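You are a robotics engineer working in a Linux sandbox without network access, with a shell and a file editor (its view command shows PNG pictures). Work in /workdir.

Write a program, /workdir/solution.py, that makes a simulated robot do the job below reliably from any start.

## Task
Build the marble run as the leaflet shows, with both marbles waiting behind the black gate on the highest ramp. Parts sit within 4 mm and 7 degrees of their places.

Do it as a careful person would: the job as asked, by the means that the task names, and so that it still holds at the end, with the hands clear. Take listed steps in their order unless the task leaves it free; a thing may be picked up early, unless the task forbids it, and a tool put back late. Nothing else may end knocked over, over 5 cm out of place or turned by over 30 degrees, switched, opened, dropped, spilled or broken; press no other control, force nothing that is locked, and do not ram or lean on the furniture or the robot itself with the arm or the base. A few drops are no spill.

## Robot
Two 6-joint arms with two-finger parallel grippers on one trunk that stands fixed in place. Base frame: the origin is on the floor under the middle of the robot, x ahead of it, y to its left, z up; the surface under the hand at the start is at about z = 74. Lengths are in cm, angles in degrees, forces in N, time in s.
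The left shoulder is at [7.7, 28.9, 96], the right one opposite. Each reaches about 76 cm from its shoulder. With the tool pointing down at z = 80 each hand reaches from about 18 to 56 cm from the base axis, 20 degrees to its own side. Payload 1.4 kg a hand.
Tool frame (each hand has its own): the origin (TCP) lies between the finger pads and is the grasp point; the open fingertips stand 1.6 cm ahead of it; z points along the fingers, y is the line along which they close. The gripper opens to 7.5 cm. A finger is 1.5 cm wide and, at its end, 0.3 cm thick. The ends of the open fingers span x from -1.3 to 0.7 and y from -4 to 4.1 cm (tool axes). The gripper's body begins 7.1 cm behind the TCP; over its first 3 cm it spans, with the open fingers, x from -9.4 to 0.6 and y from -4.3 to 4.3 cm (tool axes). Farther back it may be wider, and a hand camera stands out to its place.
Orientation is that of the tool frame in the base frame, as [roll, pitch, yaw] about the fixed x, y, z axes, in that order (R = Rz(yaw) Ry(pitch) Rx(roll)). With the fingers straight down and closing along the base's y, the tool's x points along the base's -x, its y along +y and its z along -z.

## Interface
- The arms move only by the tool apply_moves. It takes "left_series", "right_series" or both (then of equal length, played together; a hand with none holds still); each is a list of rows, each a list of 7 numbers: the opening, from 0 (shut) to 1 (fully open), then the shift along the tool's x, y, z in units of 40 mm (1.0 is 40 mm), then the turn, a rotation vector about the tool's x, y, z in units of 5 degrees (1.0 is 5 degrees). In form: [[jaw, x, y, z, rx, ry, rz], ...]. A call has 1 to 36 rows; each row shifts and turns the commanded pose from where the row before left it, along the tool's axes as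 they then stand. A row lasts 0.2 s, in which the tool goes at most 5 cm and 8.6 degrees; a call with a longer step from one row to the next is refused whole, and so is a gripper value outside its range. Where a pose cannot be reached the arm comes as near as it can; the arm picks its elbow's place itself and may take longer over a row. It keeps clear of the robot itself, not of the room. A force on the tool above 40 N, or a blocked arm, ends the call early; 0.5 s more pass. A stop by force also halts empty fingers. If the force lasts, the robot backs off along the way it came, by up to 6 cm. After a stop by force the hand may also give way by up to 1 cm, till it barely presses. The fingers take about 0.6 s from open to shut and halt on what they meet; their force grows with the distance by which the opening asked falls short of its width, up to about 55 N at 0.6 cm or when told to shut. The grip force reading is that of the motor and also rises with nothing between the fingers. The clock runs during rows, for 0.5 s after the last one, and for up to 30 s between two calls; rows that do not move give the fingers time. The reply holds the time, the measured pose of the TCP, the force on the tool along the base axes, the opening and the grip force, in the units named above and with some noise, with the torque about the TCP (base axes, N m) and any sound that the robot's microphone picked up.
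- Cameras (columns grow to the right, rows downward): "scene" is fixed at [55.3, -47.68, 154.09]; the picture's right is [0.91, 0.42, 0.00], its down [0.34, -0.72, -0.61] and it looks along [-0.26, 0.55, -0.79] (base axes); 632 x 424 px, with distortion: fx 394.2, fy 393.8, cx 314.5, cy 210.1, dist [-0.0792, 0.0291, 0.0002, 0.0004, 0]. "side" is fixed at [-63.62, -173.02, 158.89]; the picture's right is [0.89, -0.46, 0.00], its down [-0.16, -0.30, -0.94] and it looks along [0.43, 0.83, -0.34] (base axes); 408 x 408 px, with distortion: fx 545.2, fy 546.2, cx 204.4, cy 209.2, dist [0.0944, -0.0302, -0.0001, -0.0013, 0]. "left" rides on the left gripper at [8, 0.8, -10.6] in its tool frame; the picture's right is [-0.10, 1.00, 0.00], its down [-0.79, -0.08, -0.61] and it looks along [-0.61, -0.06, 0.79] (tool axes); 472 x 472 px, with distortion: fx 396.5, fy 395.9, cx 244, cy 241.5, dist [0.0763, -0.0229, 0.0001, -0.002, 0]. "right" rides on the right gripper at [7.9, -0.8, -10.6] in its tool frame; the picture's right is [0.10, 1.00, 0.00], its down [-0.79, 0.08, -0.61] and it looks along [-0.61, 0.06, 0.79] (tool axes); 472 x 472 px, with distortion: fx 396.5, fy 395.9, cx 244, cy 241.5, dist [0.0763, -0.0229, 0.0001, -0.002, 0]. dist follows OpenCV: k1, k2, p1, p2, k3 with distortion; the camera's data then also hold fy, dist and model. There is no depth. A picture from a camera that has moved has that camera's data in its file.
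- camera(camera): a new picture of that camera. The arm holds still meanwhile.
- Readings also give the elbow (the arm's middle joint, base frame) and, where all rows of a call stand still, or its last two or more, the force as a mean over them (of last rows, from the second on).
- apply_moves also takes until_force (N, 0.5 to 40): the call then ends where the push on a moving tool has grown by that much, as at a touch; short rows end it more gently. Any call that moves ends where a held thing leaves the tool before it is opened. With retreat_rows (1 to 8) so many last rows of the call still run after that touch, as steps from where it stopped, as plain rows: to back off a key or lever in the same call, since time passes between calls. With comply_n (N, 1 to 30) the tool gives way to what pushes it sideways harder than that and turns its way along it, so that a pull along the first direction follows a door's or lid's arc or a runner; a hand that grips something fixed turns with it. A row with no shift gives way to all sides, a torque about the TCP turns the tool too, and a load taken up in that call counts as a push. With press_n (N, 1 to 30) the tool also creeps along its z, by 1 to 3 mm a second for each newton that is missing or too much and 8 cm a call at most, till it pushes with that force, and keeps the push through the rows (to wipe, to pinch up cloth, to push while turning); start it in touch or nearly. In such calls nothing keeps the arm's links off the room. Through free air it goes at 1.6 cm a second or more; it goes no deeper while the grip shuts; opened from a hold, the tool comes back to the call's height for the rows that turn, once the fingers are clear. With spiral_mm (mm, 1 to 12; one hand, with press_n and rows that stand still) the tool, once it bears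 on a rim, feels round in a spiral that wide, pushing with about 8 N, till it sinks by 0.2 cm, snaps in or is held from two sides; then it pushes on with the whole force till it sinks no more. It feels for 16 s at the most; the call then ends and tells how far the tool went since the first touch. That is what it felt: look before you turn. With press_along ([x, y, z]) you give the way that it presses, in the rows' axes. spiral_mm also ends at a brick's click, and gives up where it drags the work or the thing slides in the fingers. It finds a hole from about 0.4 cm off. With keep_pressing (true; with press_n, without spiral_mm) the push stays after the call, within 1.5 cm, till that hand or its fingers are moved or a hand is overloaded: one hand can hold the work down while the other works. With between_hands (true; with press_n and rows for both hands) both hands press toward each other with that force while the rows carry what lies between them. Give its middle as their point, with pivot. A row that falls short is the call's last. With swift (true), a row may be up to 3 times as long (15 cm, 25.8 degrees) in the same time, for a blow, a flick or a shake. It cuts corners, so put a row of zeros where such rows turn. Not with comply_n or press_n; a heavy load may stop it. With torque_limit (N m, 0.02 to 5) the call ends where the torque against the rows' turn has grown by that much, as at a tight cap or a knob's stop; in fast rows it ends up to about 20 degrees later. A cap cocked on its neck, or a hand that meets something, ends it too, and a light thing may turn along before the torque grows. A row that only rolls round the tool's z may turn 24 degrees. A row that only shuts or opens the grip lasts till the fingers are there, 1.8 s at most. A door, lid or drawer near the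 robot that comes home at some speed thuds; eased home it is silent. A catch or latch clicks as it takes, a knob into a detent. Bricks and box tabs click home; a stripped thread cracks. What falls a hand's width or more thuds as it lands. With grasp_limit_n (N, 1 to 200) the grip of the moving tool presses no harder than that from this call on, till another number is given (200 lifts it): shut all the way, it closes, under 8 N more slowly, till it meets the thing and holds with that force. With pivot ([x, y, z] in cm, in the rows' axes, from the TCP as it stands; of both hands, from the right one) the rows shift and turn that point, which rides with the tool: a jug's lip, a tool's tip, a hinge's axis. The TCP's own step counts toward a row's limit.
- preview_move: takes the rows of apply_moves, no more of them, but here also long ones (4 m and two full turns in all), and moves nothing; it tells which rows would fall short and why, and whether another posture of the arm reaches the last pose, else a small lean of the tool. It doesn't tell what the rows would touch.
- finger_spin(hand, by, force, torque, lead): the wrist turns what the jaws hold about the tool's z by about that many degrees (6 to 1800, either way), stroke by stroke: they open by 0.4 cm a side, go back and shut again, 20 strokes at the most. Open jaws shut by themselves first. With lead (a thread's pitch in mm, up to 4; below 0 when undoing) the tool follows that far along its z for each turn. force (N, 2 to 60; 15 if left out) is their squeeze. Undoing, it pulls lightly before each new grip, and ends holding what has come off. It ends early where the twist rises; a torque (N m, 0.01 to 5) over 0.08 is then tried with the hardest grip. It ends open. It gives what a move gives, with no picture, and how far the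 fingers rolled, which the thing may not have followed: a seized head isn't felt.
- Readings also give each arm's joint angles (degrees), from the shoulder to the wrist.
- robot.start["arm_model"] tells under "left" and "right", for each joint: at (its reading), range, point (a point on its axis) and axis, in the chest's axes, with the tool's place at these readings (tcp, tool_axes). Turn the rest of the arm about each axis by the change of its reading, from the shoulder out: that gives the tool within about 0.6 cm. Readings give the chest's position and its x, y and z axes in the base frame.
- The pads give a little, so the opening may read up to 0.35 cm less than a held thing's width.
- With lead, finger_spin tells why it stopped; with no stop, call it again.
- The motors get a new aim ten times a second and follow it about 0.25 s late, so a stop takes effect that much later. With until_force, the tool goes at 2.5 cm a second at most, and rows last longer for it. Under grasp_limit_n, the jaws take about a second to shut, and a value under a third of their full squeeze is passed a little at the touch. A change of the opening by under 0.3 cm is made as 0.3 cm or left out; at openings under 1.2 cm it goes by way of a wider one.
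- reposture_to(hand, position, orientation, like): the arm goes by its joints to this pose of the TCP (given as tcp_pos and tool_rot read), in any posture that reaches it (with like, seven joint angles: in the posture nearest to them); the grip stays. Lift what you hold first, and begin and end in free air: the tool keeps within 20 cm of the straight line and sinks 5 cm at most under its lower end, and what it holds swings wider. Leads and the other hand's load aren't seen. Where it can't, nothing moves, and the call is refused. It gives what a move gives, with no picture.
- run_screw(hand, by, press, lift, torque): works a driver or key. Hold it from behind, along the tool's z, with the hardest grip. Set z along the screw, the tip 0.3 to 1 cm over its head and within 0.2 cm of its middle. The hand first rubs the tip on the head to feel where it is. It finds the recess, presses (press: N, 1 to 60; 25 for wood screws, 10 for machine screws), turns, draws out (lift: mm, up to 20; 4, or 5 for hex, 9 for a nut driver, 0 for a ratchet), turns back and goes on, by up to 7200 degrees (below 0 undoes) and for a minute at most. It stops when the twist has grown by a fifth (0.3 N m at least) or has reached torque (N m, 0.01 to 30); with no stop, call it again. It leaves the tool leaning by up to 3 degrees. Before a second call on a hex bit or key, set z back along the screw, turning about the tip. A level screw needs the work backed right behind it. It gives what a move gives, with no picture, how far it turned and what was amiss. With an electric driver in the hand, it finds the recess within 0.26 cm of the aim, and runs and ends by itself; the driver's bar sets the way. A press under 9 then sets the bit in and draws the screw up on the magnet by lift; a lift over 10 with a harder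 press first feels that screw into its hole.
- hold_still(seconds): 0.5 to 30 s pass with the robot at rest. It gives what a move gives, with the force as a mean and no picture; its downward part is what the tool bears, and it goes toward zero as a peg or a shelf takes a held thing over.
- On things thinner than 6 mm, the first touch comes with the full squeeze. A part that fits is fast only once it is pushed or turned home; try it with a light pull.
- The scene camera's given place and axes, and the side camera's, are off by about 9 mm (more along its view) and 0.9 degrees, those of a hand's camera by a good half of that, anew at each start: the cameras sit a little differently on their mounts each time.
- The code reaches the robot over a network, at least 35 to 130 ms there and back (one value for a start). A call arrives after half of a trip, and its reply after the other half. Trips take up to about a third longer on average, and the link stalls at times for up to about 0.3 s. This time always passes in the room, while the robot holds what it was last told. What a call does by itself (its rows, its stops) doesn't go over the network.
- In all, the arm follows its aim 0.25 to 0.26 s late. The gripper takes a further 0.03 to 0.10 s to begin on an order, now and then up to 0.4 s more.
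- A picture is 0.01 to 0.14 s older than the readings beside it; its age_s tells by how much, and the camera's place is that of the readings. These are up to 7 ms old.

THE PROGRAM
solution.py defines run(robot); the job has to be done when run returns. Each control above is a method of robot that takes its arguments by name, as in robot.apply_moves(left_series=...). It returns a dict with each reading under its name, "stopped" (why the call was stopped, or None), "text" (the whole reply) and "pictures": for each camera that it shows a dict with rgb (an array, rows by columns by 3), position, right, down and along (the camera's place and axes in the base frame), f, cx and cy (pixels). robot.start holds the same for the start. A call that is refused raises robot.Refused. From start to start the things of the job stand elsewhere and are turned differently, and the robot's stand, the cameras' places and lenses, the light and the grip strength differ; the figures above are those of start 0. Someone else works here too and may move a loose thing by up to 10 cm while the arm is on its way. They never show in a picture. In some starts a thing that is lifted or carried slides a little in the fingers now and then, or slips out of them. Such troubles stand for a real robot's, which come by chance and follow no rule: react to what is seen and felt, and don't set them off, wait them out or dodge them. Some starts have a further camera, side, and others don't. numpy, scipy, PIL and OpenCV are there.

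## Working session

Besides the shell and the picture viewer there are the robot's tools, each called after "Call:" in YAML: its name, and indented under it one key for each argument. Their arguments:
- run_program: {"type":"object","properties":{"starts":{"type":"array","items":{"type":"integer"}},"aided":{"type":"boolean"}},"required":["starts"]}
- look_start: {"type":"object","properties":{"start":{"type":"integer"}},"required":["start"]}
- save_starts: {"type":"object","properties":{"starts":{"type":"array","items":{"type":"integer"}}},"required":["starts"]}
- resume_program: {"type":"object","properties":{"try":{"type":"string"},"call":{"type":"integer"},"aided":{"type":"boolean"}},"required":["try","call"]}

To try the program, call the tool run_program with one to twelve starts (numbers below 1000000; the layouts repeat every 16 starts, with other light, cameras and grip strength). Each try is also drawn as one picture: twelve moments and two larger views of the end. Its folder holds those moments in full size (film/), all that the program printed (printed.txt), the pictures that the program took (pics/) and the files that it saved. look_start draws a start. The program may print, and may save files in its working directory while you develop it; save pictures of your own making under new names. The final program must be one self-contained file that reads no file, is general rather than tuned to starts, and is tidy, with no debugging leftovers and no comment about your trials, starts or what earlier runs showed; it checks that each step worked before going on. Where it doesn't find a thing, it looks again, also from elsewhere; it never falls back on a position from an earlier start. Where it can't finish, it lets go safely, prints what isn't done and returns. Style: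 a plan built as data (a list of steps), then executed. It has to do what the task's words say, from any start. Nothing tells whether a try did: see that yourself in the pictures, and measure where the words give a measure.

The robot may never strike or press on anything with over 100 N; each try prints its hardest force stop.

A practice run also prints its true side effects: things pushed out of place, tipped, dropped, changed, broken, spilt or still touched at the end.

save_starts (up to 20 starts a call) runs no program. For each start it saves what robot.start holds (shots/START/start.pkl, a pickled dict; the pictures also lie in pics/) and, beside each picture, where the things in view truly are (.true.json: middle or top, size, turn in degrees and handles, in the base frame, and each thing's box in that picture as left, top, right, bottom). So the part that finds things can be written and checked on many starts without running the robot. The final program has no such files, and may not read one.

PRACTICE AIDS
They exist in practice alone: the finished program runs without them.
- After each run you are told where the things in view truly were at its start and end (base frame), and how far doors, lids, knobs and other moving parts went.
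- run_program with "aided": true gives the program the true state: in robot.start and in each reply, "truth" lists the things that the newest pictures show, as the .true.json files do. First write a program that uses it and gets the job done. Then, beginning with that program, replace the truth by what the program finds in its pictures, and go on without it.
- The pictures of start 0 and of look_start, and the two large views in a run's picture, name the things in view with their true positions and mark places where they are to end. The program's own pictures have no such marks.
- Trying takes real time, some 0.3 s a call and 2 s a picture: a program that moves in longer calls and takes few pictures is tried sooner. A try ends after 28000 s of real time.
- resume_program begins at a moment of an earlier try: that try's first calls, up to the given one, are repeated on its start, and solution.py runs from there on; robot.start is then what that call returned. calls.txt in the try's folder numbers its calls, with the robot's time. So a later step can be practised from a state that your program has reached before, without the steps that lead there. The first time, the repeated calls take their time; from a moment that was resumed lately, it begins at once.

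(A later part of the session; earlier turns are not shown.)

```bash
cd /workdir
cat > explib.py <<'EOF'
import numpy as np, pickle, math
from scipy.spatial.transform import Rotation as Rot
def rpy(a): return Rot.from_euler('xyz', a, degrees=True).as_matrix()
def to_rpy(R): return Rot.from_matrix(R).as_euler('xyz', degrees=True)
DOWN = rpy([180,0,180])
def Rz(a): return Rot.from_euler('z', a, degrees=True).as_matrix()
def Ry(a): return Rot.from_euler('y', a, degrees=True).as_matrix()
def Rx(a): return Rot.from_euler('x', a, degrees=True).as_matrix()
class Ex:
    def __init__(s, robot):
        s.r=robot; s.last=robot.start; s.jaw={'left':1.0,'right':1.0}; s.log=[]
    def pose(s,h): return np.array(s.last[h+'_tcp_pos'],float), rpy(s.last[h+'_tool_rot'])
    def rows(s,h,p0,R0,p,R,step=3.0,ang=7.0):
        rv=Rot.from_matrix(R0.T@R).as_rotvec()
        n=int(max(1,math.ceil(np.linalg.norm(p-p0)/step),math.ceil(np.degrees(np.linalg.norm(rv))/ang)))
        out=[];Rc=R0
        for i in range(n):
            d=Rc.T@((p-p0)/n)/4
            out.append([s.jaw[h],*map(float,d),*map(float,np.degrees(rv)/n/5)])
            Rc=Rc@Rot.from_rotvec(rv/n).as_matrix()
        return out
    def go(s,h,p,R,step=3.0,**kw):
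        p=np.array(p,float); p0,R0=s.pose(h)
        rows=s.rows(h,p0,R0,p,R,step)
        while rows:
            s.last=s.r.apply_moves(**{h+'_series':rows[:36]},**kw); rows=rows[36:]
        q,Q=s.pose(h)
        print('go',h,p.round(2),'->',q,'rot err',np.degrees(Rot.from_matrix(Q@R.T).as_rotvec()).round(1),'F',s.last[h+'_wrist_force'],s.last['stopped'],list(s.last.get('pictures',{})))
        return s.last
    def snap(s,c,tag=''):
        r=s.r.camera(camera=c); s.log.append((tag,c,r)); return r
    def save(s):
        pickle.dump(s.log,open('log.pkl','wb'))
EOF
cat explib.py > solution.py; cat >> solution.py <<'EOF'
def run(robot):
    e=Ex(robot)
    print([a for a in dir(robot) if not a.startswith('_')])
    print(robot.start.get('truth'))
    r=e.go('right',[29.7,-25,101],DOWN)
    print(r['text']); print(r.keys())
    # leaflet
    R=Ry(-38)@DOWN
    for y,h in ((19,'left'),(6,'left')):
        for x,z in ((54,106),(50,99),(47,91)):
            e.go(h,[x,y,z],R)
            r=e.snap(h)
    print(r['text']); print(r.keys())
    e.go('left',[35,25,101],DOWN)
    for y,h in ((-7,'right'),):
        for x,z in ((54,106),(50,99),(47,93)):
            e.go(h,[x,y,z],R)
            r=e.snap(h)
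    print(robot.preview_move(right_series=[[1,0,0,-1,0,0,0],[1,-20,0,0,0,0,0]]))
    e.save()
EOF
```

```text
(no output)
```

Call:
run_program:
  starts: [0]
  aided: true

```text
start 0: the program ran to its end; ended at 19 s after 21 calls; force stops 0; side effects: none; picture: runs/003_start0/film.png
truly, at the start (base frame, cm): marble run base middle [41.3, -2.3, 75.5], turned -94.0 degrees; catch cup middle [31.9, -22.5, 76.3], turned -93.0 degrees; red post middle [45.4, -22.8, 83.2], turned -93.0 degrees; wooden ramp middle [24.0, 22.4, 78.4], turned -71.0 degrees; yellow post middle [45.0, -30.3, 81.4], turned -93.0 degrees; wooden ramp middle [30.1, 24.5, 78.4], turned -71.0 degrees; green post middle [39.4, -22.4, 79.6], turned -93.0 degrees; wooden ramp middle [36.1, 26.6, 78.4], turned -71.0 degrees; blue post middle [35.7, -30.2, 77.8], turned 119.0 degrees; wooden ramp middle [43.7, 23.7, 78.1], turned -68.0 degrees; start gate middle [31.5, -30.5, 76.7], turned -93.0 degrees; glass marble middle [21.9, -11.6, 75.2], turned 93.0 degrees; glass marble middle [24.3, -28.1, 76.3], turned -93.0 degrees; ramp board middle [32.3, 25.3, 75.6], turned -71.0 degrees; post board middle [34.2, -26.2, 75.1], turned -93.0 degrees; marble run leaflet middle [66.9, 4.3, 87.3], turned -95.0 degrees
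truly, at the end (base frame, cm): marble run base middle [41.3, -2.3, 75.5], turned -94.0 degrees; catch cup middle [31.9, -22.5, 76.3], turned -93.0 degrees; red post middle [45.4, -22.8, 83.2], turned -93.0 degrees; wooden ramp middle [24.0, 22.4, 78.4], turned -71.0 degrees; yellow post middle [45.0, -30.3, 81.4], turned -93.0 degrees; wooden ramp middle [30.1, 24.5, 78.4], turned -71.0 degrees; green post middle [39.4, -22.4, 79.6], turned -93.0 degrees; wooden ramp middle [36.1, 26.6, 78.4], turned -71.0 degrees; blue post middle [35.7, -30.2, 77.8], turned 119.0 degrees; wooden ramp middle [43.7, 23.7, 78.1], turned -68.0 degrees; start gate middle [31.5, -30.5, 76.7], turned -93.0 degrees; glass marble middle [21.9, -11.6, 75.2], turned 93.0 degrees; glass marble middle [24.3, -28.1, 76.3], turned -93.0 degrees; marble run leaflet middle [66.9, 4.3, 87.3], turned -95.0 degrees; ramp board middle [32.3, 25.3, 75.6], turned -71.0 degrees; post board middle [34.2, -26.2, 75.1], turned -93.0 degrees
ow 2: the arm can't take that pose from this posture; short by 66.5 cm and 0.0 degrees; no clear posture reaches the last pose from here)", 'right hand would fall short': "row 2 (row 2: the arm can't take that pose from this posture; short by 66.5 cm and 0.0 degrees; no clear posture reaches the last pose from here)", 'truth': [{'name': 'marble run base', 'centre': [41.3, -2.3, 75.5], 'size': [20.0, 20.0, 3.0], 'yaw': -94.0, 'tilt': 0, 'foot_top_z': [74.0, 77.0]}, {'name': 'catch cup', 'centre': [31.9, -22.5, 76.3], 'size': [5.9, 5.9, 2.8], 'yaw': -93.0, 'tilt': 0, 'foot_top_z': [74.9, 77.7]}, {'name': 'red post', 'centre': [45.4, -22.8, 83.2], 'size': [2.0, 2.0, 16.6], 'yaw': -93.0, 'tilt': 0, 'foot_top_z': [74.9, 91.5]}, {'name': 'wooden ramp', 'centre': [24.0, 22.4, 78.4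], 'size': [12.6, 3.8, 6.5], 'yaw': -71.0, 'tilt': 0, 'foot_top_z': [75.2, 81.7]}, {'name': 'yellow post', 'centre': [45.0, -30.3, 81.4], 'size': [2.0, 2.0, 13.0], 'yaw': -93.0, 'tilt': 0, 'foot_top_z': [74.9, 87.9]}, {'name': 'wooden ramp', 'centre': [30.1, 24.5, 78.4], 'size': [12.6, 3.8, 6.5], 'yaw': -71.0, 'tilt': 0, 'foot_top_z': [75.2, 81.7]}, {'name': 'green post', 'centre': [39.4, -22.4, 79.6], 'size': [2.0, 2.0, 9.4], 'yaw': -93.0, 'tilt': 0, 'foot_top_z': [74.9, 84.3]}, {'name': 'wooden ramp', 'centre': [36.1, 26.6, 78.4], 'size': [12.6, 3.8, 6.5], 'yaw': -71.0, 'tilt': 0, 'foot_top_z': [75.2, 81.7]}, {'name': 'blue post', 'centre': [35.7, -30.2, 77.8], 'size': [2.0, 2.0, 5.8], 'yaw': 119.0, 'tilt': 0, 'foot_top_z': [74.9, 80.7]}, {'name': 'wooden ramp', 'centre': [43.7, 23.7, 78.1], 'size': [12.6, 3.8, 6.5], 'yaw': -68.0, 'tilt': 0, 'foot_top_z': [74.9, 81.4]}, {'name': 'start gate', 'centre': [31.5, -30.5, 76.7], 'size': [0.4, 3.1, 3.7], 'yaw': -93.0, 'tilt': 0, 'foot_top_z': [74.9, 78.6]}, {'name': 'glass marble', 'centre': [21.9, -11.6, 75.2], 'size': [2.5, 2.5, 2.5], 'yaw': 93.0, 'tilt': 0, 'foot_top_z': [74.0, 76.5]}, {'name': 'glass marble', 'centre': [24.3, -28.1, 76.3], 'size': [2.5, 2.5, 2.5], 'yaw': -93.0, 'tilt': 0, 'foot_top_z': [75.0, 77.5]}, {'name': 'marble run leaflet', 'centre': [66.9, 4.3, 87.3], 'size': [42.0, 19.3, 26.5], 'yaw': -95.0, 'tilt': 0, 'foot_top_z': [74.0, 100.5]}, {'name': 'ramp board', 'centre': [32.3, 25.3, 75.6], 'size': [16.0, 27.0, 3.2], 'yaw': -71.0, 'tilt': 0, 'foot_top_z': [74.0, 77.2]}, {'name': 'post board', 'centre': [34.2, -26.2, 75.1], 'size': [16.0, 28.0, 2.3], 'yaw': -93.0, 'tilt': 0, 'foot_top_z': [74.0, 76.3]}], 'pictures': {}}
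```

```bash
cd /workdir/runs/003_start0; ls . pics film; cut -c1-400 printed.txt | head -80; cat calls.txt | cut -c1-200 | head -30
```

```text
.:
calls.txt
film
film.png
log.pkl
pics
printed.txt
solution.py

film:
00_0s.png
01_0s.png
02_6s.png
03_6s.png
04_6s.png
05_13s.png
06_13s.png
07_19s.png
08_19s.png
09_19s.png
10_19s.png
11_19s.png

pics:
000_left.json
000_left.png
000_right.json
000_right.png
000_scene.json
000_scene.png
000_side.json
000_side.png
003_left.json
003_left.png
005_left.json
005_left.png
008_left.json
008_left.png
010_left.json
010_left.png
012_left.json
012_left.png
014_left.json
014_left.png
018_right.json
018_right.png
020_right.json
020_right.png
023_right.json
023_right.png
['Refused', 'start']
[{'name': 'marble run base', 'centre': [41.3, -2.3, 75.5], 'size': [20.0, 20.0, 3.0], 'yaw': -94.0, 'tilt': 0, 'foot_top_z': [74.0, 77.0]}, {'name': 'catch cup', 'centre': [31.9, -22.5, 76.3], 'size': [5.9, 5.9, 2.8], 'yaw': -93.0, 'tilt': 0, 'foot_top_z': [74.9, 77.7]}, {'name': 'red post', 'centre': [45.4, -22.8, 83.2], 'size': [2.0, 2.0, 16.6], 'yaw': -93.0, 'tilt': 0, 'foot_top_z': [74.9, 91.5
go right [ 29.7 -25.  101. ] -> [ 29.58 -24.61 101.  ] rot err [ 0.2  1.3 -1.5] F [4.9, 2.0, 3.4] None []
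t: 1.4
left_tcp_pos: [31.81, 10.97, 96.31]
left_tool_rot: [179.3, 0.5, 179.6]
left_wrist_force: [0.8, -0.2, -0.2]
left_wrist_torque: [-0.01, -0.01, -0.02]
left_grip_width: 7.5
left_grasp_force: 0.0
left_joint angles: [32.6, 18.8, 0.0, 86.3, 74.9, 90.9, 32.2]
left_elbow: [14.8, 24.3, 121.0]
right_tcp_pos: [29.58, -24.61, 101.0]
right_tool_rot: [179.8, -1.3, 178.5]
right_wrist_force: [4.9, 2.0, 3.4]
right_wrist_torque: [0.09, 0.1, -0.09]
right_grip_width: 7.5
right_grasp_force: 0.1
right_joint angles: [10.4, 4.2, 0.0, 93.7, 83.4, 89.6, 11.9]
right_elbow: [9.9, -29.3, 122.29]
right joints allow a turn about the tool's z of: [110.0, -130.0]
chest position: [-0.01, -0.0, 95.98]
chest axes: [[1.0, 0.0, 0.0], [0.0, 1.0, 0.0], [0.0, 0.0, 1.0]]
dict_keys(['stopped', 'text', 't', 'left_tcp_pos', 'left_tool_rot', 'left_wrist_force', 'left_wrist_torque', 'left_grip_width', 'left_grasp_force', 'left_joint angles', 'left_elbow', 'right_tcp_pos', 'right_tool_rot', 'right_wrist_force', 'right_wrist_torque', 'right_grip_width', 'right_grasp_force', 'right_joint angles', 'right_elbow', "right joints allow a turn about the tool's z of", 'chest pos
go left [ 54.  19. 106.] -> [ 52.92  18.69 105.96] rot err [-0.8  1.6  0.1] F [-10.3, 2.8, -6.4] None []
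go left [50. 19. 99.] -> [50.68 19.42 97.81] rot err [ 0.5  2.2 -0. ] F [7.2, -2.6, 1.0] None []
go left [47. 19. 91.] -> [47.29 19.31 90.59] rot err [ 1.   0.4 -0.9] F [6.8, -0.6, -0.1] None []
go left [ 54.   6. 106.] -> [ 54.75   5.62 109.07] rot err [-3.1 -7.4 -0.5] F [-1.5, 1.6, -0.2] None []
go left [50.  6. 99.] -> [48.13  7.04 97.18] rot err [3.1 5.4 0.6] F [5.3, -3.8, 1.6] None []
go left [47.  6. 91.] -> [46.83  6.18 90.17] rot err [1.2 1.8 0.1] F [7.7, -4.6, -0.4] None []
taken
dict_keys(['stopped', 'text', 'taken', 'truth', 'pictures'])
go left [ 35.  25. 101.] -> [35.15 24.78 99.99] rot err [-0.7 -3.6  1.8] F [-0.6, -0.7, -4.8] None []
go right [ 54.  -7. 106.] -> [ 54.02  -6.92 107.08] rot err [ 1.3 -2.1  1.7] F [-3.1, -2.9, -1.4] None []
go right [50. -7. 99.] -> [49.19 -7.66 96.94] rot err [-2.8  4.3  0. ] F [6.4, 3.1, 1.0] None []
go right [47. -7. 93.] -> [46.83 -7.1  92.49] rot err [-1.2  1.  -0. ] F [6.0, 4.5, -0.8] None []
{'stopped': None, 'text': "right hand would fall short: row 2 (row 2: the arm can't take that pose from this posture; short by 66.5 cm and 0.0 degrees; no clear posture reaches the last pose from here)", 'right hand would fall short': "row 2 (row 2: the arm can't take that pose from this posture; short by 66.5 cm and 0.0 degrees; no clear posture reaches the last pose from here)", 'truth': [{'name
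1 1.4 s apply_moves
2 3.7 s apply_moves
3 3.8 s camera
4 5.0 s apply_moves
5 5.0 s camera
6 6.2 s apply_moves
7 6.2 s camera
8 8.3 s apply_moves
9 8.4 s camera
10 9.8 s apply_moves
11 9.8 s camera
12 11.0 s apply_moves
13 11.0 s camera
14 13.4 s apply_moves
15 16.1 s apply_moves
16 16.2 s camera
17 17.5 s apply_moves
18 17.6 s camera
19 18.6 s apply_moves
20 18.6 s camera
21 18.6 s preview_move
```

```bash
cd /workdir; cat > mont.py <<'EOF'
import sys,cv2,numpy as np,math
# usage: mont.py out cols scale files...
out=sys.argv[1]; cols=int(sys.argv[2]); sc=float(sys.argv[3]); fs=sys.argv[4:]
ims=[]
for f in fs:
    crop=None
    if '@' in f:
        f,c=f.split('@'); crop=list(map(int,c.split(',')))
    im=cv2.imread(f)
    if 'left' in f.split('/')[-1] or 'right' in f.split('/')[-1]:
        if not f.endswith('_u.png') and '--norot' not in sys.argv: im=im[::-1,::-1]
    if crop: im=im[crop[1]:crop[3],crop[0]:crop[2]]
    im=cv2.resize(im,None,fx=sc,fy=sc,interpolation=cv2.INTER_CUBIC if sc>1 else cv2.INTER_AREA)
    cv2.putText(im,f.split('/')[-1][:-4],(3,12),cv2.FONT_HERSHEY_SIMPLEX,0.45,(255,0,255),1)
    ims.append(im)
h=max(i.shape[0] for i in ims); w=max(i.shape[1] for i in ims)
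rows=math.ceil(len(ims)/cols)
W=np.zeros((rows*h,cols*w,3),np.uint8)
for k,i in enumerate(ims): W[(k//cols)*h:(k//cols)*h+i.shape[0],(k%cols)*w:(k%cols)*w+i.shape[1]]=i
cv2.imwrite(out,W)
EOF
P=runs/003_start0/pics; python3 mont.py tmp/m.png 3 1 $P/003_left.png $P/010_left.png $P/018_right.png $P/005_left.png $P/012_left.png $P/020_right.png $P/008_left.png $P/014_left.png $P/023_right.png
```

```text
(no output)
```

View /workdir/tmp/m.png

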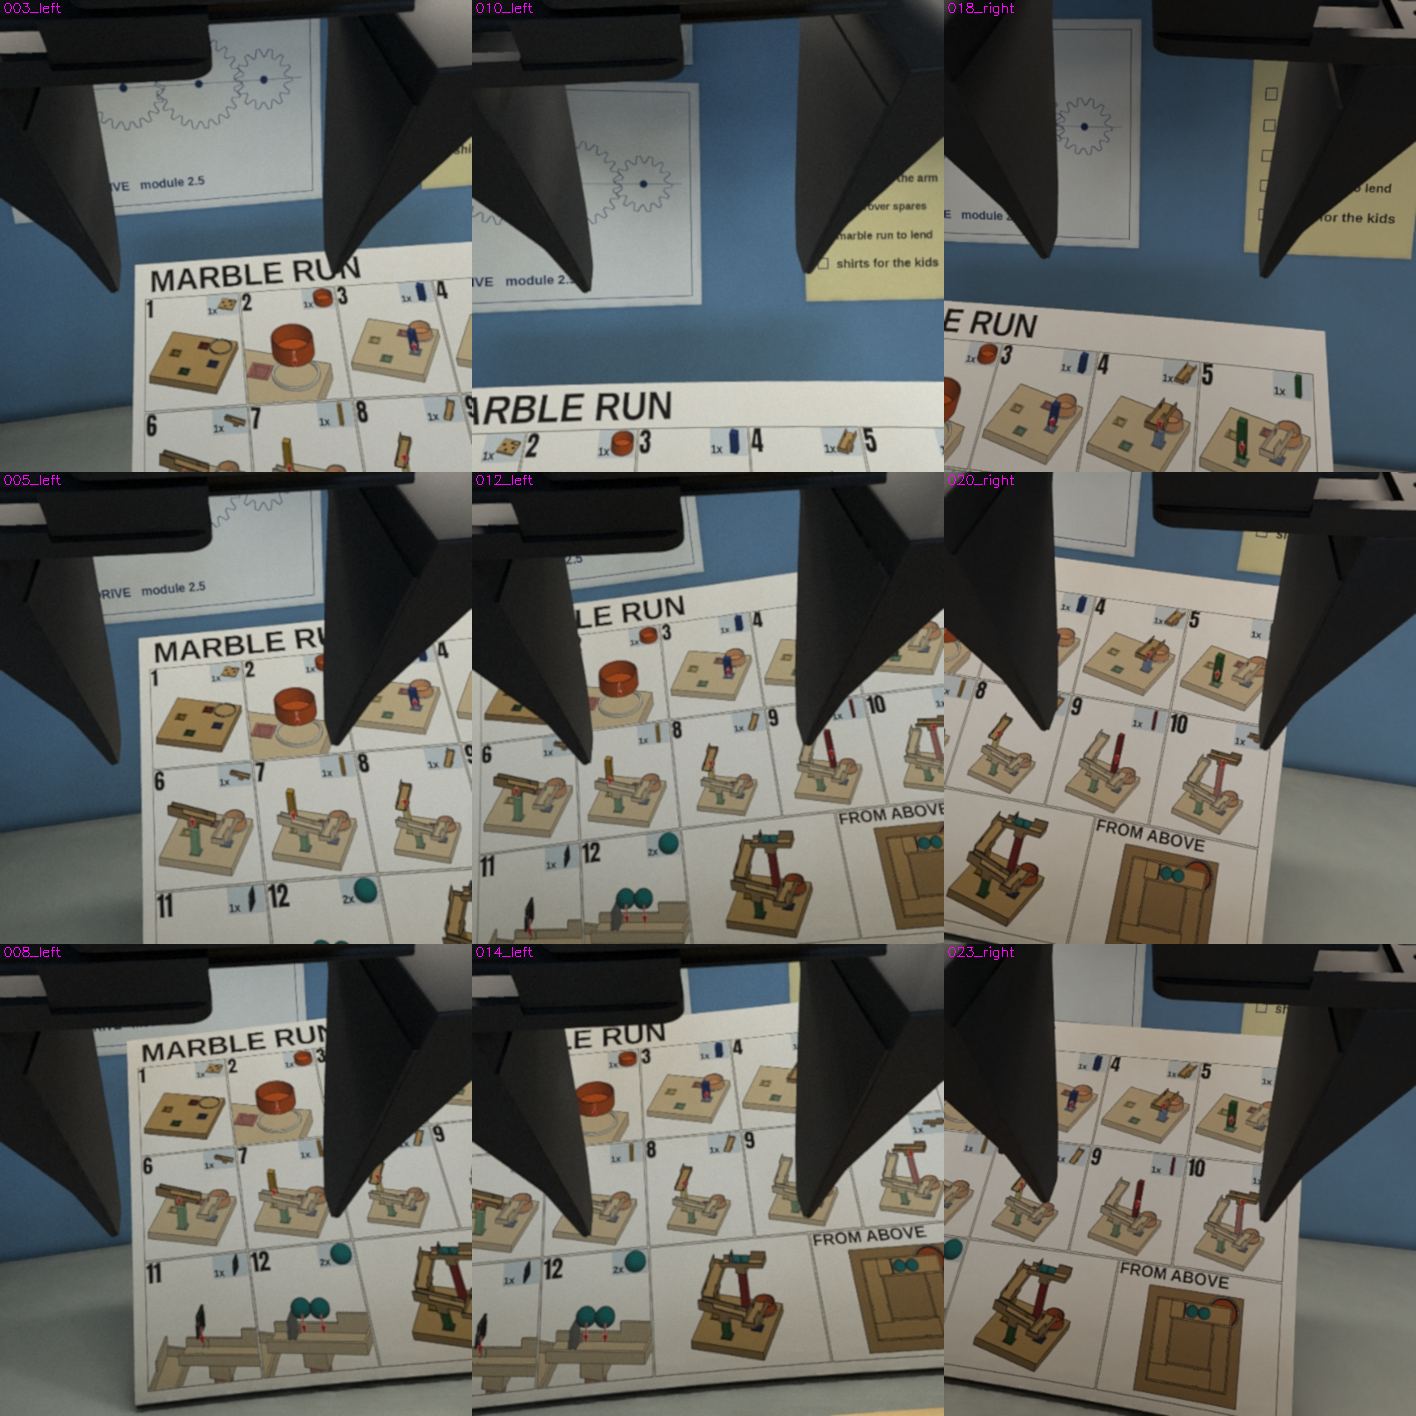

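```bash
cd /workdir; cat > explib.py <<'EOF'
import numpy as np, pickle, math
from scipy.spatial.transform import Rotation as Rot
def rpy(a): return Rot.from_euler('xyz', a, degrees=True).as_matrix()
def to_rpy(R): return Rot.from_matrix(R).as_euler('xyz', degrees=True)
DOWN = rpy([180,0,180])
def Rz(a): return Rot.from_euler('z', a, degrees=True).as_matrix()
def Ry(a): return Rot.from_euler('y', a, degrees=True).as_matrix()
def Rx(a): return Rot.from_euler('x', a, degrees=True).as_matrix()
class Ex:
    def __init__(s, robot):
        s.r=robot; s.last=robot.start; s.jaw={'left':1.0,'right':1.0}; s.log=[]
        s.cmd={h:s.pose(h) for h in ('left','right')}
    def pose(s,h): return np.array(s.last[h+'_tcp_pos'],float), rpy(s.last[h+'_tool_rot'])
    def rows(s,h,p0,R0,p,R,step=3.0,ang=7.0):
        rv=Rot.from_matrix(R0.T@R).as_rotvec()
        n=int(max(1,math.ceil(np.linalg.norm(p-p0)/step),math.ceil(np.degrees(np.linalg.norm(rv))/ang)))
        out=[];Rc=R0
        for i in range(n):
            d=Rc.T@((p-p0)/n)/4
            out.append([s.jaw[h],*map(float,d),*map(float,np.degrees(rv)/n/5)])
            Rc=Rc@Rot.from_rotvec(rv/n).as_matrix()
        return out
    def go(s,h,p,R,step=3.0,still=0,quiet=False,**kw):
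        p=np.array(p,float); p0,R0=s.cmd[h]
        rows=s.rows(h,p0,R0,p,R,step)+[[s.jaw[h],0,0,0,0,0,0]]*still
        while rows:
            s.last=s.r.apply_moves(**{h+'_series':rows[:36]},**kw); rows=rows[36:]
        s.cmd[h]=(p,R)
        q,Q=s.pose(h)
        ex=[l for l in s.last['text'].split('\n') if not any(l.startswith(k) for k in ('t:','left_','right_','chest','left joints','right joints'))]
        if not quiet: print('go',h,p.round(2),'err',(q-p).round(2),'rot err',np.degrees(Rot.from_matrix(Q@R.T).as_rotvec()).round(1),'F',s.last[h+'_wrist_force'],'w',s.last[h+'_grip_width'],s.last['stopped'],ex)
        return s.last
    def snap(s,c,tag=''):
        r=s.r.camera(camera=c); s.log.append((tag,c,r,{k:v for k,v in s.last.items() if k not in('pictures','truth')})); return r
    def view(s,h,target,R,dist,v=-0.2):
        # put target on the ray v (tan) above the axis at dist
        y=0.8 if h=='left' else -0.8
        c=np.array([8,y,-10.6]); sg=1 if h=='left' else -1
        al=np.array([-0.61,-0.06*sg,0.79]); dn=np.array([-0.79,-0.08*sg,-0.61])
        d=al+v*dn; d/=np.linalg.norm(d)
        return np.array(target,float)-R@(c+dist*d)
    def save(s):
        pickle.dump(s.log,open('log.pkl','wb'))
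EOF
cat explib.py > solution.py; cat >> solution.py <<'EOF'
def run(robot):
    e=Ex(robot)
    e.go('right',[29.7,-35,101],DOWN)
    # leaflet: plane from bottom (57.3,74) to top (70.7,100.5) in its own frame, yaw -5
    R=Rz(-5)@Ry(-20)@DOWN
    def L(u,v): return np.array([66.9,4.3,74])+Rz(-5)@np.array([-9.6+13.4*v,u,26.5*v])
    h='left'
    for u,v in ((12,.17),(0,.17),(-12,.17),(-12,.47),(0,.47),(12,.47),(12,.75),(0,.75),(-12,.75)):
        e.go(h,e.view(h,L(u,v),R,18.5,-0.15),R)
        e.snap(h)
    e.go(h,[40,20,98],DOWN)
    # ramps
    for yaw,pitch,tg,d in ((19,0,(43.7,23.7,79),19),(19,30,(43.7,23.7,79),19),(19,-35,(24,22.4,79),20),(109,0,(43.7,23.7,79),21),(109,30,(43.7,23.7,79),21),(-71,0,(40,24.7,79),21),(-71,-25,(40,24.7,79),21)):
        R=Rz(yaw)@Ry(pitch)@DOWN
        p=e.view(h,tg,R,d,-0.2)
        e.go(h,p+[0,0,5],R)
        e.go(h,p,R)
        e.snap(h)
        e.go(h,p+[0,0,5],R,quiet=True)
    e.save()
EOF
```

```text
(no output)
```

Call:
run_program:
  starts: [0]

```text
start 0: the program ran to its end; ended at 43 s after 48 calls; force stops 0; side effects: none; picture: runs/004_start0/film.png
truly, at the start (base frame, cm): marble run base middle [41.3, -2.3, 75.5], turned -94.0 degrees; catch cup middle [31.9, -22.5, 76.3], turned -93.0 degrees; red post middle [45.4, -22.8, 83.2], turned -93.0 degrees; wooden ramp middle [24.0, 22.4, 78.4], turned -71.0 degrees; yellow post middle [45.0, -30.3, 81.4], turned -93.0 degrees; wooden ramp middle [30.1, 24.5, 78.4], turned -71.0 degrees; green post middle [39.4, -22.4, 79.6], turned -93.0 degrees; wooden ramp middle [36.1, 26.6, 78.4], turned -71.0 degrees; blue post middle [35.7, -30.2, 77.8], turned 119.0 degrees; wooden ramp middle [43.7, 23.7, 78.1], turned -68.0 degrees;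 start gate middle [31.5, -30.5, 76.7], turned -93.0 degrees; glass marble middle [21.9, -11.6, 75.2], turned 93.0 degrees; glass marble middle [24.3, -28.1, 76.3], turned -93.0 degrees; ramp board middle [32.3, 25.3, 75.6], turned -71.0 degrees; post board middle [34.2, -26.2, 75.1], turned -93.0 degrees; marble run leaflet middle [66.9, 4.3, 87.3], turned -95.0 degrees
truly, at the end (base frame, cm): marble run base middle [41.3, -2.3, 75.5], turned -94.0 degrees; catch cup middle [31.9, -22.5, 76.3], turned -93.0 degrees; red post middle [45.4, -22.8, 83.2], turned -93.0 degrees; wooden ramp middle [24.0, 22.4, 78.4], turned -71.0 degrees; yellow post middle [45.0, -30.3, 81.4], turned -93.0 degrees; wooden ramp middle [30.1, 24.5, 78.4], turned -71.0 degrees; green post middle [39.4, -22.4, 79.6], turned -93.0 degrees; wooden ramp middle [36.1, 26.6, 78.4], turned -71.0 degrees; blue post middle [35.7, -30.2, 77.8], turned 119.0 degrees; wooden ramp middle [43.6, 23.8, 78.1], turned -64.0 degrees; start gate middle [31.5, -30.5, 76.7], turned -93.0 degrees; glass marble middle [21.9, -11.6, 75.2], turned 93.0 degrees; glass marble middle [24.3, -28.1, 76.3], turned -93.0 degrees; ramp board middle [32.3, 25.3, 75.6], turned -71.0 degrees; post board middle [34.2, -26.2, 75.1], turned -93.0 degrees
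.5 None []
go left [43.29 23.58 90.41] err [ -4.4   24.51 -10.42] rot err [-0.5  0.4 -1.9] F [-6.0, -3.3, 1.0] w 7.5 None []
go left [43.29 23.58 85.41] err [-3.56 24.9  -9.66] rot err [-0.1 -0.6 -0.9] F [1.9, 0.4, 2.4] w 7.5 None []
go left [46.37 24.64 89.76] err [ -4.44  24.71 -10.48] rot err [  3.  -12.1  -0.2] F [-5.7, -1.1, 1.2] w 7.5 None ['left hand out of reach, approached as far as the arm can: row 4 (row 4: joint 4 at its end (1 is at the shoulder); short by 0.5 cm and 5.0 degrees)']
go left [46.37 24.64 84.76] err [-4.7  24.4  -9.65] rot err [ 1.9 -9.  -0.1] F [-10.0, -4.5, 1.7] w 7.5 None []
go left [19.34 20.86 89.48] err [  8.93  25.46 -11.78] rot err [-8.7 22.2  2.4] F [9.2, -4.2, 15.0] w 7.5 None ["left hand out of reach, approached as far as the arm can: row 6 (row 6: the arm would meet the robot's body; short by 2.7 cm and 7.0 degrees)"]
go left [19.34 20.86 84.48] err [ 7.43 24.37 -7.44] rot err [-10.7  23.9   2.6] F [0.0, -8.8, 9.2] w 7.5 None ["left hand out of reach, approached as far as the arm can: row 1 (row 1: the arm would meet the robot's body; short by 2.5 cm and 0.0 degrees)"]
go left [44.03 22.42 92.2 ] err [  3.98  26.7  -15.71] rot err [ -2.   13.6 -23.5] F [5.0, 3.2, 1.4] w 7.5 None ['left hand out of reach, approached as far as the arm can: row 11 (row 11: joint 4 at its end (1 is at the shoulder); short by 1.0 cm and 3.0 degrees)']
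go left [44.03 22.42 87.2 ] err [  4.18  26.97 -11.52] rot err [ -0.3  10.8 -22.6] F [3.6, 2.5, 10.6] w 7.47 None []
go left [42.64 26.46 91.76] err [  4.04  21.92 -16.81] rot err [ 24.8  20.1 -27. ] F [1.7, 2.0, -3.1] w 7.5 None ['left hand out of reach, approached as far as the arm can: row 1 (row 1: joint 4 at its end (1 is at the shoulder); short by 0.8 cm and 5.0 degrees)']
go left [42.64 26.46 86.76] err [  5.3   24.77 -12.21] rot err [ 27.6  15.5 -24.4] F [-3.7, -0.7, 6.8] w 7.49 None []
go left [39.67 25.98 92.2 ] err [  9.35  23.76 -15.71] rot err [ 15.2   1.2 156.9] F [4.9, 3.8, 1.1] w 7.5 None ['left hand out of reach, approached as far as the arm can: row 1 (row 1: joint 4 at its end (1 is at the shoulder); short by 0.1 cm and 6.0 degrees)']
go left [39.67 25.98 87.2 ] err [11.31 24.93 -9.56] rot err [  5.2  -4.5 158.3] F [3.4, 3.1, 16.2] w 7.49 None []
go left [38.58 29.14 90.87] err [ 12.48  19.2  -12.04] rot err [  7.5  -6.3 158.6] F [5.4, 3.7, 7.9] w 7.5 None []
go left [38.58 29.14 85.87] err [11.53 18.94 -7.58] rot err [  8.6  -8.6 158.2] F [-7.0, -3.0, 26.2] w 7.42 None []
```

```bash
cd /workdir; head -14 runs/004_start0/printed.txt | cut -c1-300; P=runs/004_start0/pics; ls $P | grep png | tr '\n' ' '; python3 mont.py tmp/m.png 3 1 $(ls $P/*left.png | sed -n 2,10p)
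```

```text
go right [ 29.7 -35.  101. ] err [-0.14  0.42 -0.01] rot err [ 0.4  0.9 -1.7] F [1.7, 0.6, 1.7] w 7.5 None []
go left [57.84 17.22 83.37] err [-0.69 -0.21  0.39] rot err [-0.2  1.1  0.6] F [-12.2, 3.1, -1.1] w 7.5 None []
go left [56.79  5.26 83.37] err [0.84 0.38 1.76] rot err [-1.7 -2.6 -1. ] F [-3.1, 0.6, 0.6] w 7.5 None ["left hand out of reach, approached as far as the arm can: row 5 (row 5: the arm can't take that pose from this posture; short by 0.9 cm and 0.0 degrees)"]
go left [55.74 -6.69 83.37] err [ 1.3  12.49  0.65] rot err [-0.9 -0.8 -0.4] F [-4.5, 3.3, 1.1] w 7.5 None ["left hand out of reach, approached as far as the arm can: row 1 (row 1: the arm can't take that pose from this posture; short by 1.8 cm and 0.0 degrees)"]
go left [59.75 -7.04 91.32] err [-2.87 12.91 -7.42] rot err [-0.7 -0.3 -0.4] F [-2.6, 2.3, 0.8] w 7.5 None ["left hand out of reach, approached as far as the arm can: row 1 (row 1: the arm can't take that pose from this posture; short by 2.9 cm and 0.0 degrees)"]
go left [60.79  4.91 91.32] err [-3.56 12.89 -9.3 ] rot err [1.1 1.7 1.4] F [13.9, -3.7, -0.7] w 7.5 None []
go left [61.84 16.87 91.32] err [-3.51 12.86 -9.3 ] rot err [0.6 1.9 1.5] F [8.7, 0.3, -1.3] w 7.5 None []
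go left [65.58 16.54 98.74] err [-3.95 13.07 -9.23] rot err [ 0.4 -2.3  0.9] F [-1.3, 0.3, 1.7] w 7.5 None ["left hand out of reach, approached as far as the arm can: row 3 (row 3: the arm can't take that pose from this posture; short by 2.9 cm and 0.0 degrees)"]
go left [64.53  4.59 98.74] err [ -4.97  13.96 -11.29] rot err [-0.3  1.2 -0.9] F [3.7, 0.3, -0.9] w 7.5 None ["left hand out of reach, approached as far as the arm can: row 5 (row 5: the arm can't take that pose from this posture; short by 1.2 cm and 0.0 degrees)"]
go left [63.49 -7.37 98.74] err [ -3.88  24.92 -11.65] rot err [-0.4  0.8 -0.9] F [4.6, -0.3, -1.9] w 7.5 None ["left hand out of reach, approached as far as the arm can: row 1 (row 1: the arm can't take that pose from this posture; short by 1.2 cm and 0.0 degrees)"]
go left [40. 20. 98.] err [ -3.86  24.59 -11.83] rot err [-0.7  0.7  1.2] F [3.3, 1.1, -2.4] w 7.5 None []
go left [43.29 23.58 90.41] err [ -4.4   24.51 -10.42] rot err [-0.5  0.4 -1.9] F [-6.0, -3.3, 1.0] w 7.5 None []
go left [43.29 23.58 85.41] err [-3.56 24.9  -9.66] rot err [-0.1 -0.6 -0.9] F [1.9, 0.4, 2.4] w 7.5 None []
go left [46.37 24.64 89.76] err [ -4.44  24.71 -10.48] rot err [  3.  -12.1  -0.2] F [-5.7, -1.1, 1.2] w 7.5 None ['left hand out of reach, approached as far as the arm can: row 4 (row 4: joint 4 at its end (1 is at the shoulder); short by 0.5 cm and 5.0 degrees)']
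000_left.png 000_right.png 000_scene.png 000_side.png 003_left.png 006_left.png 008_left.png 010_left.png 012_left.png 015_left.png 017_left.png 019_left.png 021_left.png 026_left.png 031_left.png 035_left.png 040_left.png 044_left.png 049_left.png 053_left.png 
```

View /workdir/tmp/m.png

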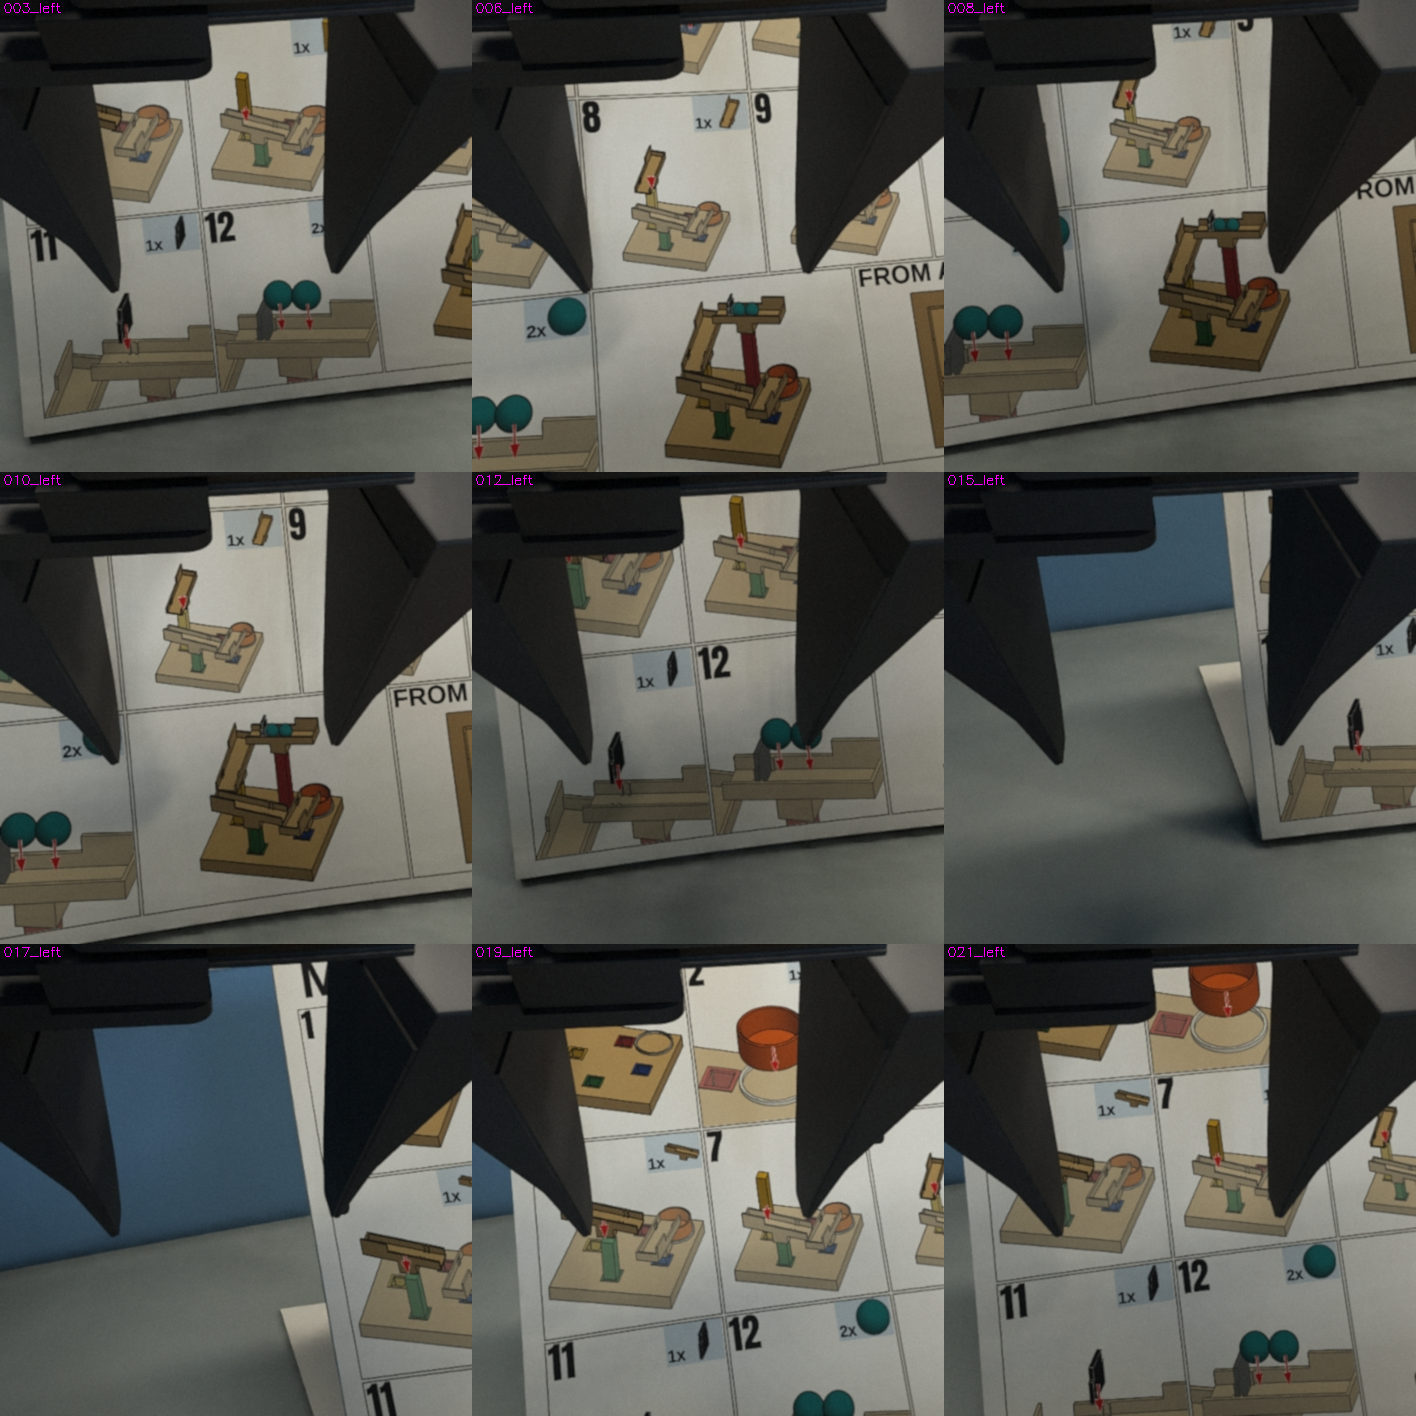

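```bash
cd /workdir; cat > kin.py <<'EOF'
import numpy as np, math
from scipy.spatial.transform import Rotation as Rot
def rotv(v):
    v=np.asarray(v,float); a=math.sqrt(v@v)
    if a<1e-12: return np.eye(3)
    x,y,z=v/a; K=np.array([[0,-z,y],[z,0,-x],[-y,x,0]])
    return np.eye(3)+math.sin(a)*K+(1-math.cos(a))*K@K
def logR(R): return Rot.from_matrix(R).as_rotvec()
class Kin:
    J=[0,1,3,4,5,6]
    def __init__(s,m,chest):
        s.at=np.array(m['at'])[s.J]; s.rng=np.array(m['range'])[s.J]
        s.pt=np.array(m['point'])[s.J]+chest; s.ax=np.array(m['axis'])[s.J]; s.ax/=np.linalg.norm(s.ax,axis=1)[:,None]
        s.tcp=np.array(m['tcp'])+chest; s.R=Rot.from_matrix(np.array(m['tool_axes']).T).as_matrix()
    def fk(s,q,jac=False):
        R=np.eye(3);t=np.zeros(3);A=[];P=[]
        for i in range(6):
            A.append(R@s.ax[i]);P.append(R@s.pt[i]+t)
            Q=rotv(s.ax[i]*math.radians(q[i]-s.at[i]))
            t=t+R@(s.pt[i]-Q@s.pt[i]);R=R@Q
        p=R@s.tcp+t
        if not jac: return p,R@s.R
        A=np.array(A);P=np.array(P)
        return p,R@s.R,np.vstack([np.cross(A,p-P).T,A.T]),P
    def ik(s,p,R,q=None):
        q=np.array([0,20,90,70,90,0.]) if q is None else np.array(q,float)
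        for it in range(60):
            pp,RR,J,_=s.fk(q,True)
            e=np.r_[p-pp,logR(R@RR.T)*15]; J=J.copy(); J[3:]*=15
            if e@e<1e-6: break
            d=np.degrees(np.linalg.solve(J.T@J+0.3*np.eye(6),J.T@e))
            d*=min(1,25/np.abs(d).max())
            q=q+d
        return q,math.sqrt(e@e)
    def margin(s,q): return min((q-s.rng[:,0]).min(),(s.rng[:,1]-q).min())
EOF
cat > tmp/k1.py <<'EOF'
import sys; sys.path.insert(0,'.')
from kin import *; from explib import *
import pickle
d=pickle.load(open('shots/0/start.pkl','rb'))
K={h:Kin(d['arm_model'][h],np.array(d['chest position'])) for h in ('left','right')}
L=pickle.load(open('runs/004_start0/log.pkl','rb'))
for tag,c,r,rd in L[::2]:
    q=np.array(rd['left_joint angles'])[Kin.J]; p,R=K['left'].fk(q)
    pic=r['pictures'][c]; Rt=rpy(rd['left_tool_rot']); pt=np.array(rd['left_tcp_pos'])
    print(q,(p-pt).round(2),np.degrees(logR(R@Rt.T)).round(2), (Rt.T@(pic['position']-pt)).round(2),(Rt.T@pic['along']).round(3))
for h in K:
  for q in ([0,0,90,90,90,0],[0,0,90,0,90,0]):
    p,R,J,P=K[h].fk(np.array(q,float),True); print(h,q,p.round(3),R.round(3).tolist(),P.round(2).tolist(),J[3:].T.round(3).tolist())
k=K['left']
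for tilt in (0,15,30,45):
  print('tilt',tilt)
  for z in (76,80,85,90,95,100,105,110):
    ok=[]
    for r in np.arange(8,75,1.):
        q,e=k.ik(np.array([6+r,30,z]),Ry(-tilt)@DOWN)
        if e<0.01 and k.margin(q)>0: ok.append(r)
    print('  z',z,(min(ok),max(ok)) if ok else None)
EOF
python3 tmp/k1.py
```

```text
[14.4 56.8 52.7 51.9 93.   9.6] [-0.04  0.   -0.02] [0.04 0.07 0.04] [  8.04   0.76 -10.67] [-0.61  -0.058  0.79 ]
[25.8 74.8 17.2 68.1 96.4 19.4] [-0.04 -0.02 -0.04] [ 0.03  0.05 -0.01] [  7.95   0.72 -10.77] [-0.614 -0.059  0.787]
[13.9 58.4 53.7 50.2 94.1  9.5] [-0.06  0.01 -0.08] [ 0.03  0.07 -0.02] [  8.04   0.82 -10.66] [-0.613 -0.06   0.788]
[ 0.4 69.  16.3 72.3 89.1 -3.6] [0.02 0.01 0.02] [-0.02 -0.11 -0.  ] [  8.12   0.75 -10.6 ] [-0.607 -0.059  0.792]
[13.1 70.9 17.7 72.3 91.9  7. ] [-0.02 -0.01 -0.02] [-0.03  0.02 -0.01] [  8.11   0.71 -10.63] [-0.609 -0.058  0.791]
[-26.5  81.5  31.1  88.2  91.7  -7.6] [ 0.02 -0.04  0.  ] [ 0.02 -0.06 -0.04] [  8.05   0.8  -10.66] [-0.612 -0.058  0.789]
[-27.   73.9  38.8  76.   96.4  59.8] [ 0.01 -0.04 -0.04] [-0.    0.03  0.01] [  7.92   0.82 -10.72] [-0.612 -0.063  0.788]
[-27.7  71.5  37.8  71.6  94.8  59.7] [-0.01 -0.01  0.03] [-0.02  0.01 -0.04] [  7.97   0.9  -10.7 ] [-0.611 -0.062  0.789]
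left [0, 0, 90, 90, 90, 0] [ 28.088  29.996 104.354] [[-1.0, 0.0, -0.0], [0.0, 1.0, -0.0], [0.0, -0.0, -1.0]] [[5.99, 30.0, 91.89], [7.99, 30.0, 95.98], [7.99, 30.0, 122.38], [32.49, 30.0, 128.38], [36.43, 30.0, 120.98], [32.49, 30.0, 117.45]] [[0.0, 0.0, -1.0], [0.0, 1.0, 0.0], [0.0, 1.0, 0.0], [0.0, 1.0, 0.0], [1.0, -0.0, -0.0], [0.0, 0.0, 1.0]]
left [0, 0, 90, 0, 90, 0] [ 56.514  29.995 123.983] [[-0.0, 0.0, 1.0], [0.0, 1.0, -0.0], [-1.0, 0.0, -0.0]] [[5.99, 30.0, 91.89], [7.99, 30.0, 95.98], [7.99, 30.0, 122.38], [32.49, 30.0, 128.38], [39.89, 30.0, 132.33], [43.42, 30.0, 128.39]] [[0.0, 0.0, -1.0], [0.0, 1.0, 0.0], [0.0, 1.0, 0.0], [0.0, 1.0, 0.0], [0.0, -0.0, 1.0], [-1.0, 0.0, 0.0]]
right [0, 0, 90, 90, 90, 0] [ 28.089 -30.005 104.347] [[-1.0, 0.0, -0.0], [0.0, 1.0, 0.0], [0.0, 0.0, -1.0]] [[5.99, -30.0, 91.89], [7.99, -30.0, 95.98], [7.99, -29.99, 122.38], [32.49, -30.01, 128.38], [36.44, -30.0, 120.98], [32.49, -30.0, 117.45]] [[0.0, 0.0, 1.0], [0.0, 1.0, 0.0], [0.0, 1.0, -0.0], [0.0, 1.0, -0.0], [-1.0, 0.0, 0.0], [-0.0, 0.0, -1.0]]
right [0, 0, 90, 0, 90, 0] [ 56.519 -30.007 123.977] [[-0.0, 0.0, 1.0], [-0.0, 1.0, -0.0], [-1.0, -0.0, -0.0]] [[5.99, -30.0, 91.89], [7.99, -30.0, 95.98], [7.99, -29.99, 122.38], [32.49, -30.01, 128.38], [39.89, -30.0, 132.33], [43.42, -30.01, 128.38]] [[0.0, 0.0, 1.0], [0.0, 1.0, 0.0], [0.0, 1.0, -0.0], [0.0, 1.0, -0.0], [-0.0, 0.0, -1.0], [1.0, -0.0, -0.0]]
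tilt 0
  z 76 (np.float64(8.0), np.float64(49.0))
  z 80 (np.float64(8.0), np.float64(48.0))
  z 85 (np.float64(8.0), np.float64(47.0))
  z 90 (np.float64(8.0), np.float64(45.0))
  z 95 (np.float64(8.0), np.float64(41.0))
  z 100 (np.float64(10.0), np.float64(35.0))
  z 105 None
  z 110 None
tilt 15
  z 76 (np.float64(12.0), np.float64(55.0))
  z 80 (np.float64(8.0), np.float64(54.0))
  z 85 (np.float64(8.0), np.float64(53.0))
  z 90 (np.float64(8.0), np.float64(52.0))
  z 95 (np.float64(8.0), np.float64(49.0))
  z 100 (np.float64(8.0), np.float64(46.0))
  z 105 (np.float64(12.0), np.float64(41.0))
  z 110 None
tilt 30
  z 76 (np.float64(19.0), np.float64(61.0))
  z 80 (np.float64(15.0), np.float64(61.0))
  z 85 (np.float64(8.0), np.float64(60.0))
  z 90 (np.float64(8.0), np.float64(58.0))
  z 95 (np.float64(8.0), np.float64(56.0))
  z 100 (np.float64(8.0), np.float64(54.0))
  z 105 (np.float64(8.0), np.float64(50.0))
  z 110 (np.float64(13.0), np.float64(45.0))
tilt 45
  z 76 (np.float64(25.0), np.float64(67.0))
  z 80 (np.float64(24.0), np.float64(67.0))
  z 85 (np.float64(14.0), np.float64(66.0))
  z 90 (np.float64(11.0), np.float64(65.0))
  z 95 (np.float64(8.0), np.float64(63.0))
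  z 100 (np.float64(8.0), np.float64(61.0))
  z 105 (np.float64(8.0), np.float64(58.0))
  z 110 (np.float64(8.0), np.float64(54.0))
```

Call:
save_starts:
  starts: [30,46,62,78,16,17,18,19,20,28,29,1000,54321,999999]

```text
shots/30: start.pkl, pics/000_scene.true.json, pics/000_right.true.json, pics/000_left.true.json, pics/000_side.true.json
shots/46: start.pkl, pics/000_scene.true.json, pics/000_right.true.json, pics/000_left.true.json, pics/000_side.true.json
shots/62: start.pkl, pics/000_scene.true.json, pics/000_right.true.json, pics/000_left.true.json, pics/000_side.true.json
shots/78: start.pkl, pics/000_scene.true.json, pics/000_right.true.json, pics/000_left.true.json, pics/000_side.true.json
shots/16: start.pkl, pics/000_scene.true.json, pics/000_right.true.json, pics/000_left.true.json, pics/000_side.true.json
shots/17: start.pkl, pics/000_scene.true.json, pics/000_right.true.json, pics/000_left.true.json, pics/000_side.true.json
shots/18: start.pkl, pics/000_scene.true.json, pics/000_right.true.json, pics/000_left.true.json, pics/000_side.true.json
shots/19: start.pkl, pics/000_scene.true.json, pics/000_right.true.json, pics/000_left.true.json, pics/000_side.true.json
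shots/20: start.pkl, pics/000_scene.true.json, pics/000_right.true.json, pics/000_left.true.json, pics/000_side.true.json
shots/28: start.pkl, pics/000_scene.true.json, pics/000_right.true.json, pics/000_left.true.json, pics/000_side.true.json
shots/29: start.pkl, pics/000_scene.true.json, pics/000_right.true.json, pics/000_left.true.json, pics/000_side.true.json
shots/1000: start.pkl, pics/000_scene.true.json, pics/000_right.true.json, pics/000_left.true.json, pics/000_side.true.json
shots/54321: start.pkl, pics/000_scene.true.json, pics/000_right.true.json, pics/000_left.true.json, pics/000_side.true.json
shots/999999: start.pkl, pics/000_scene.true.json, pics/000_right.true.json, pics/000_left.true.json, pics/000_side.true.json
```

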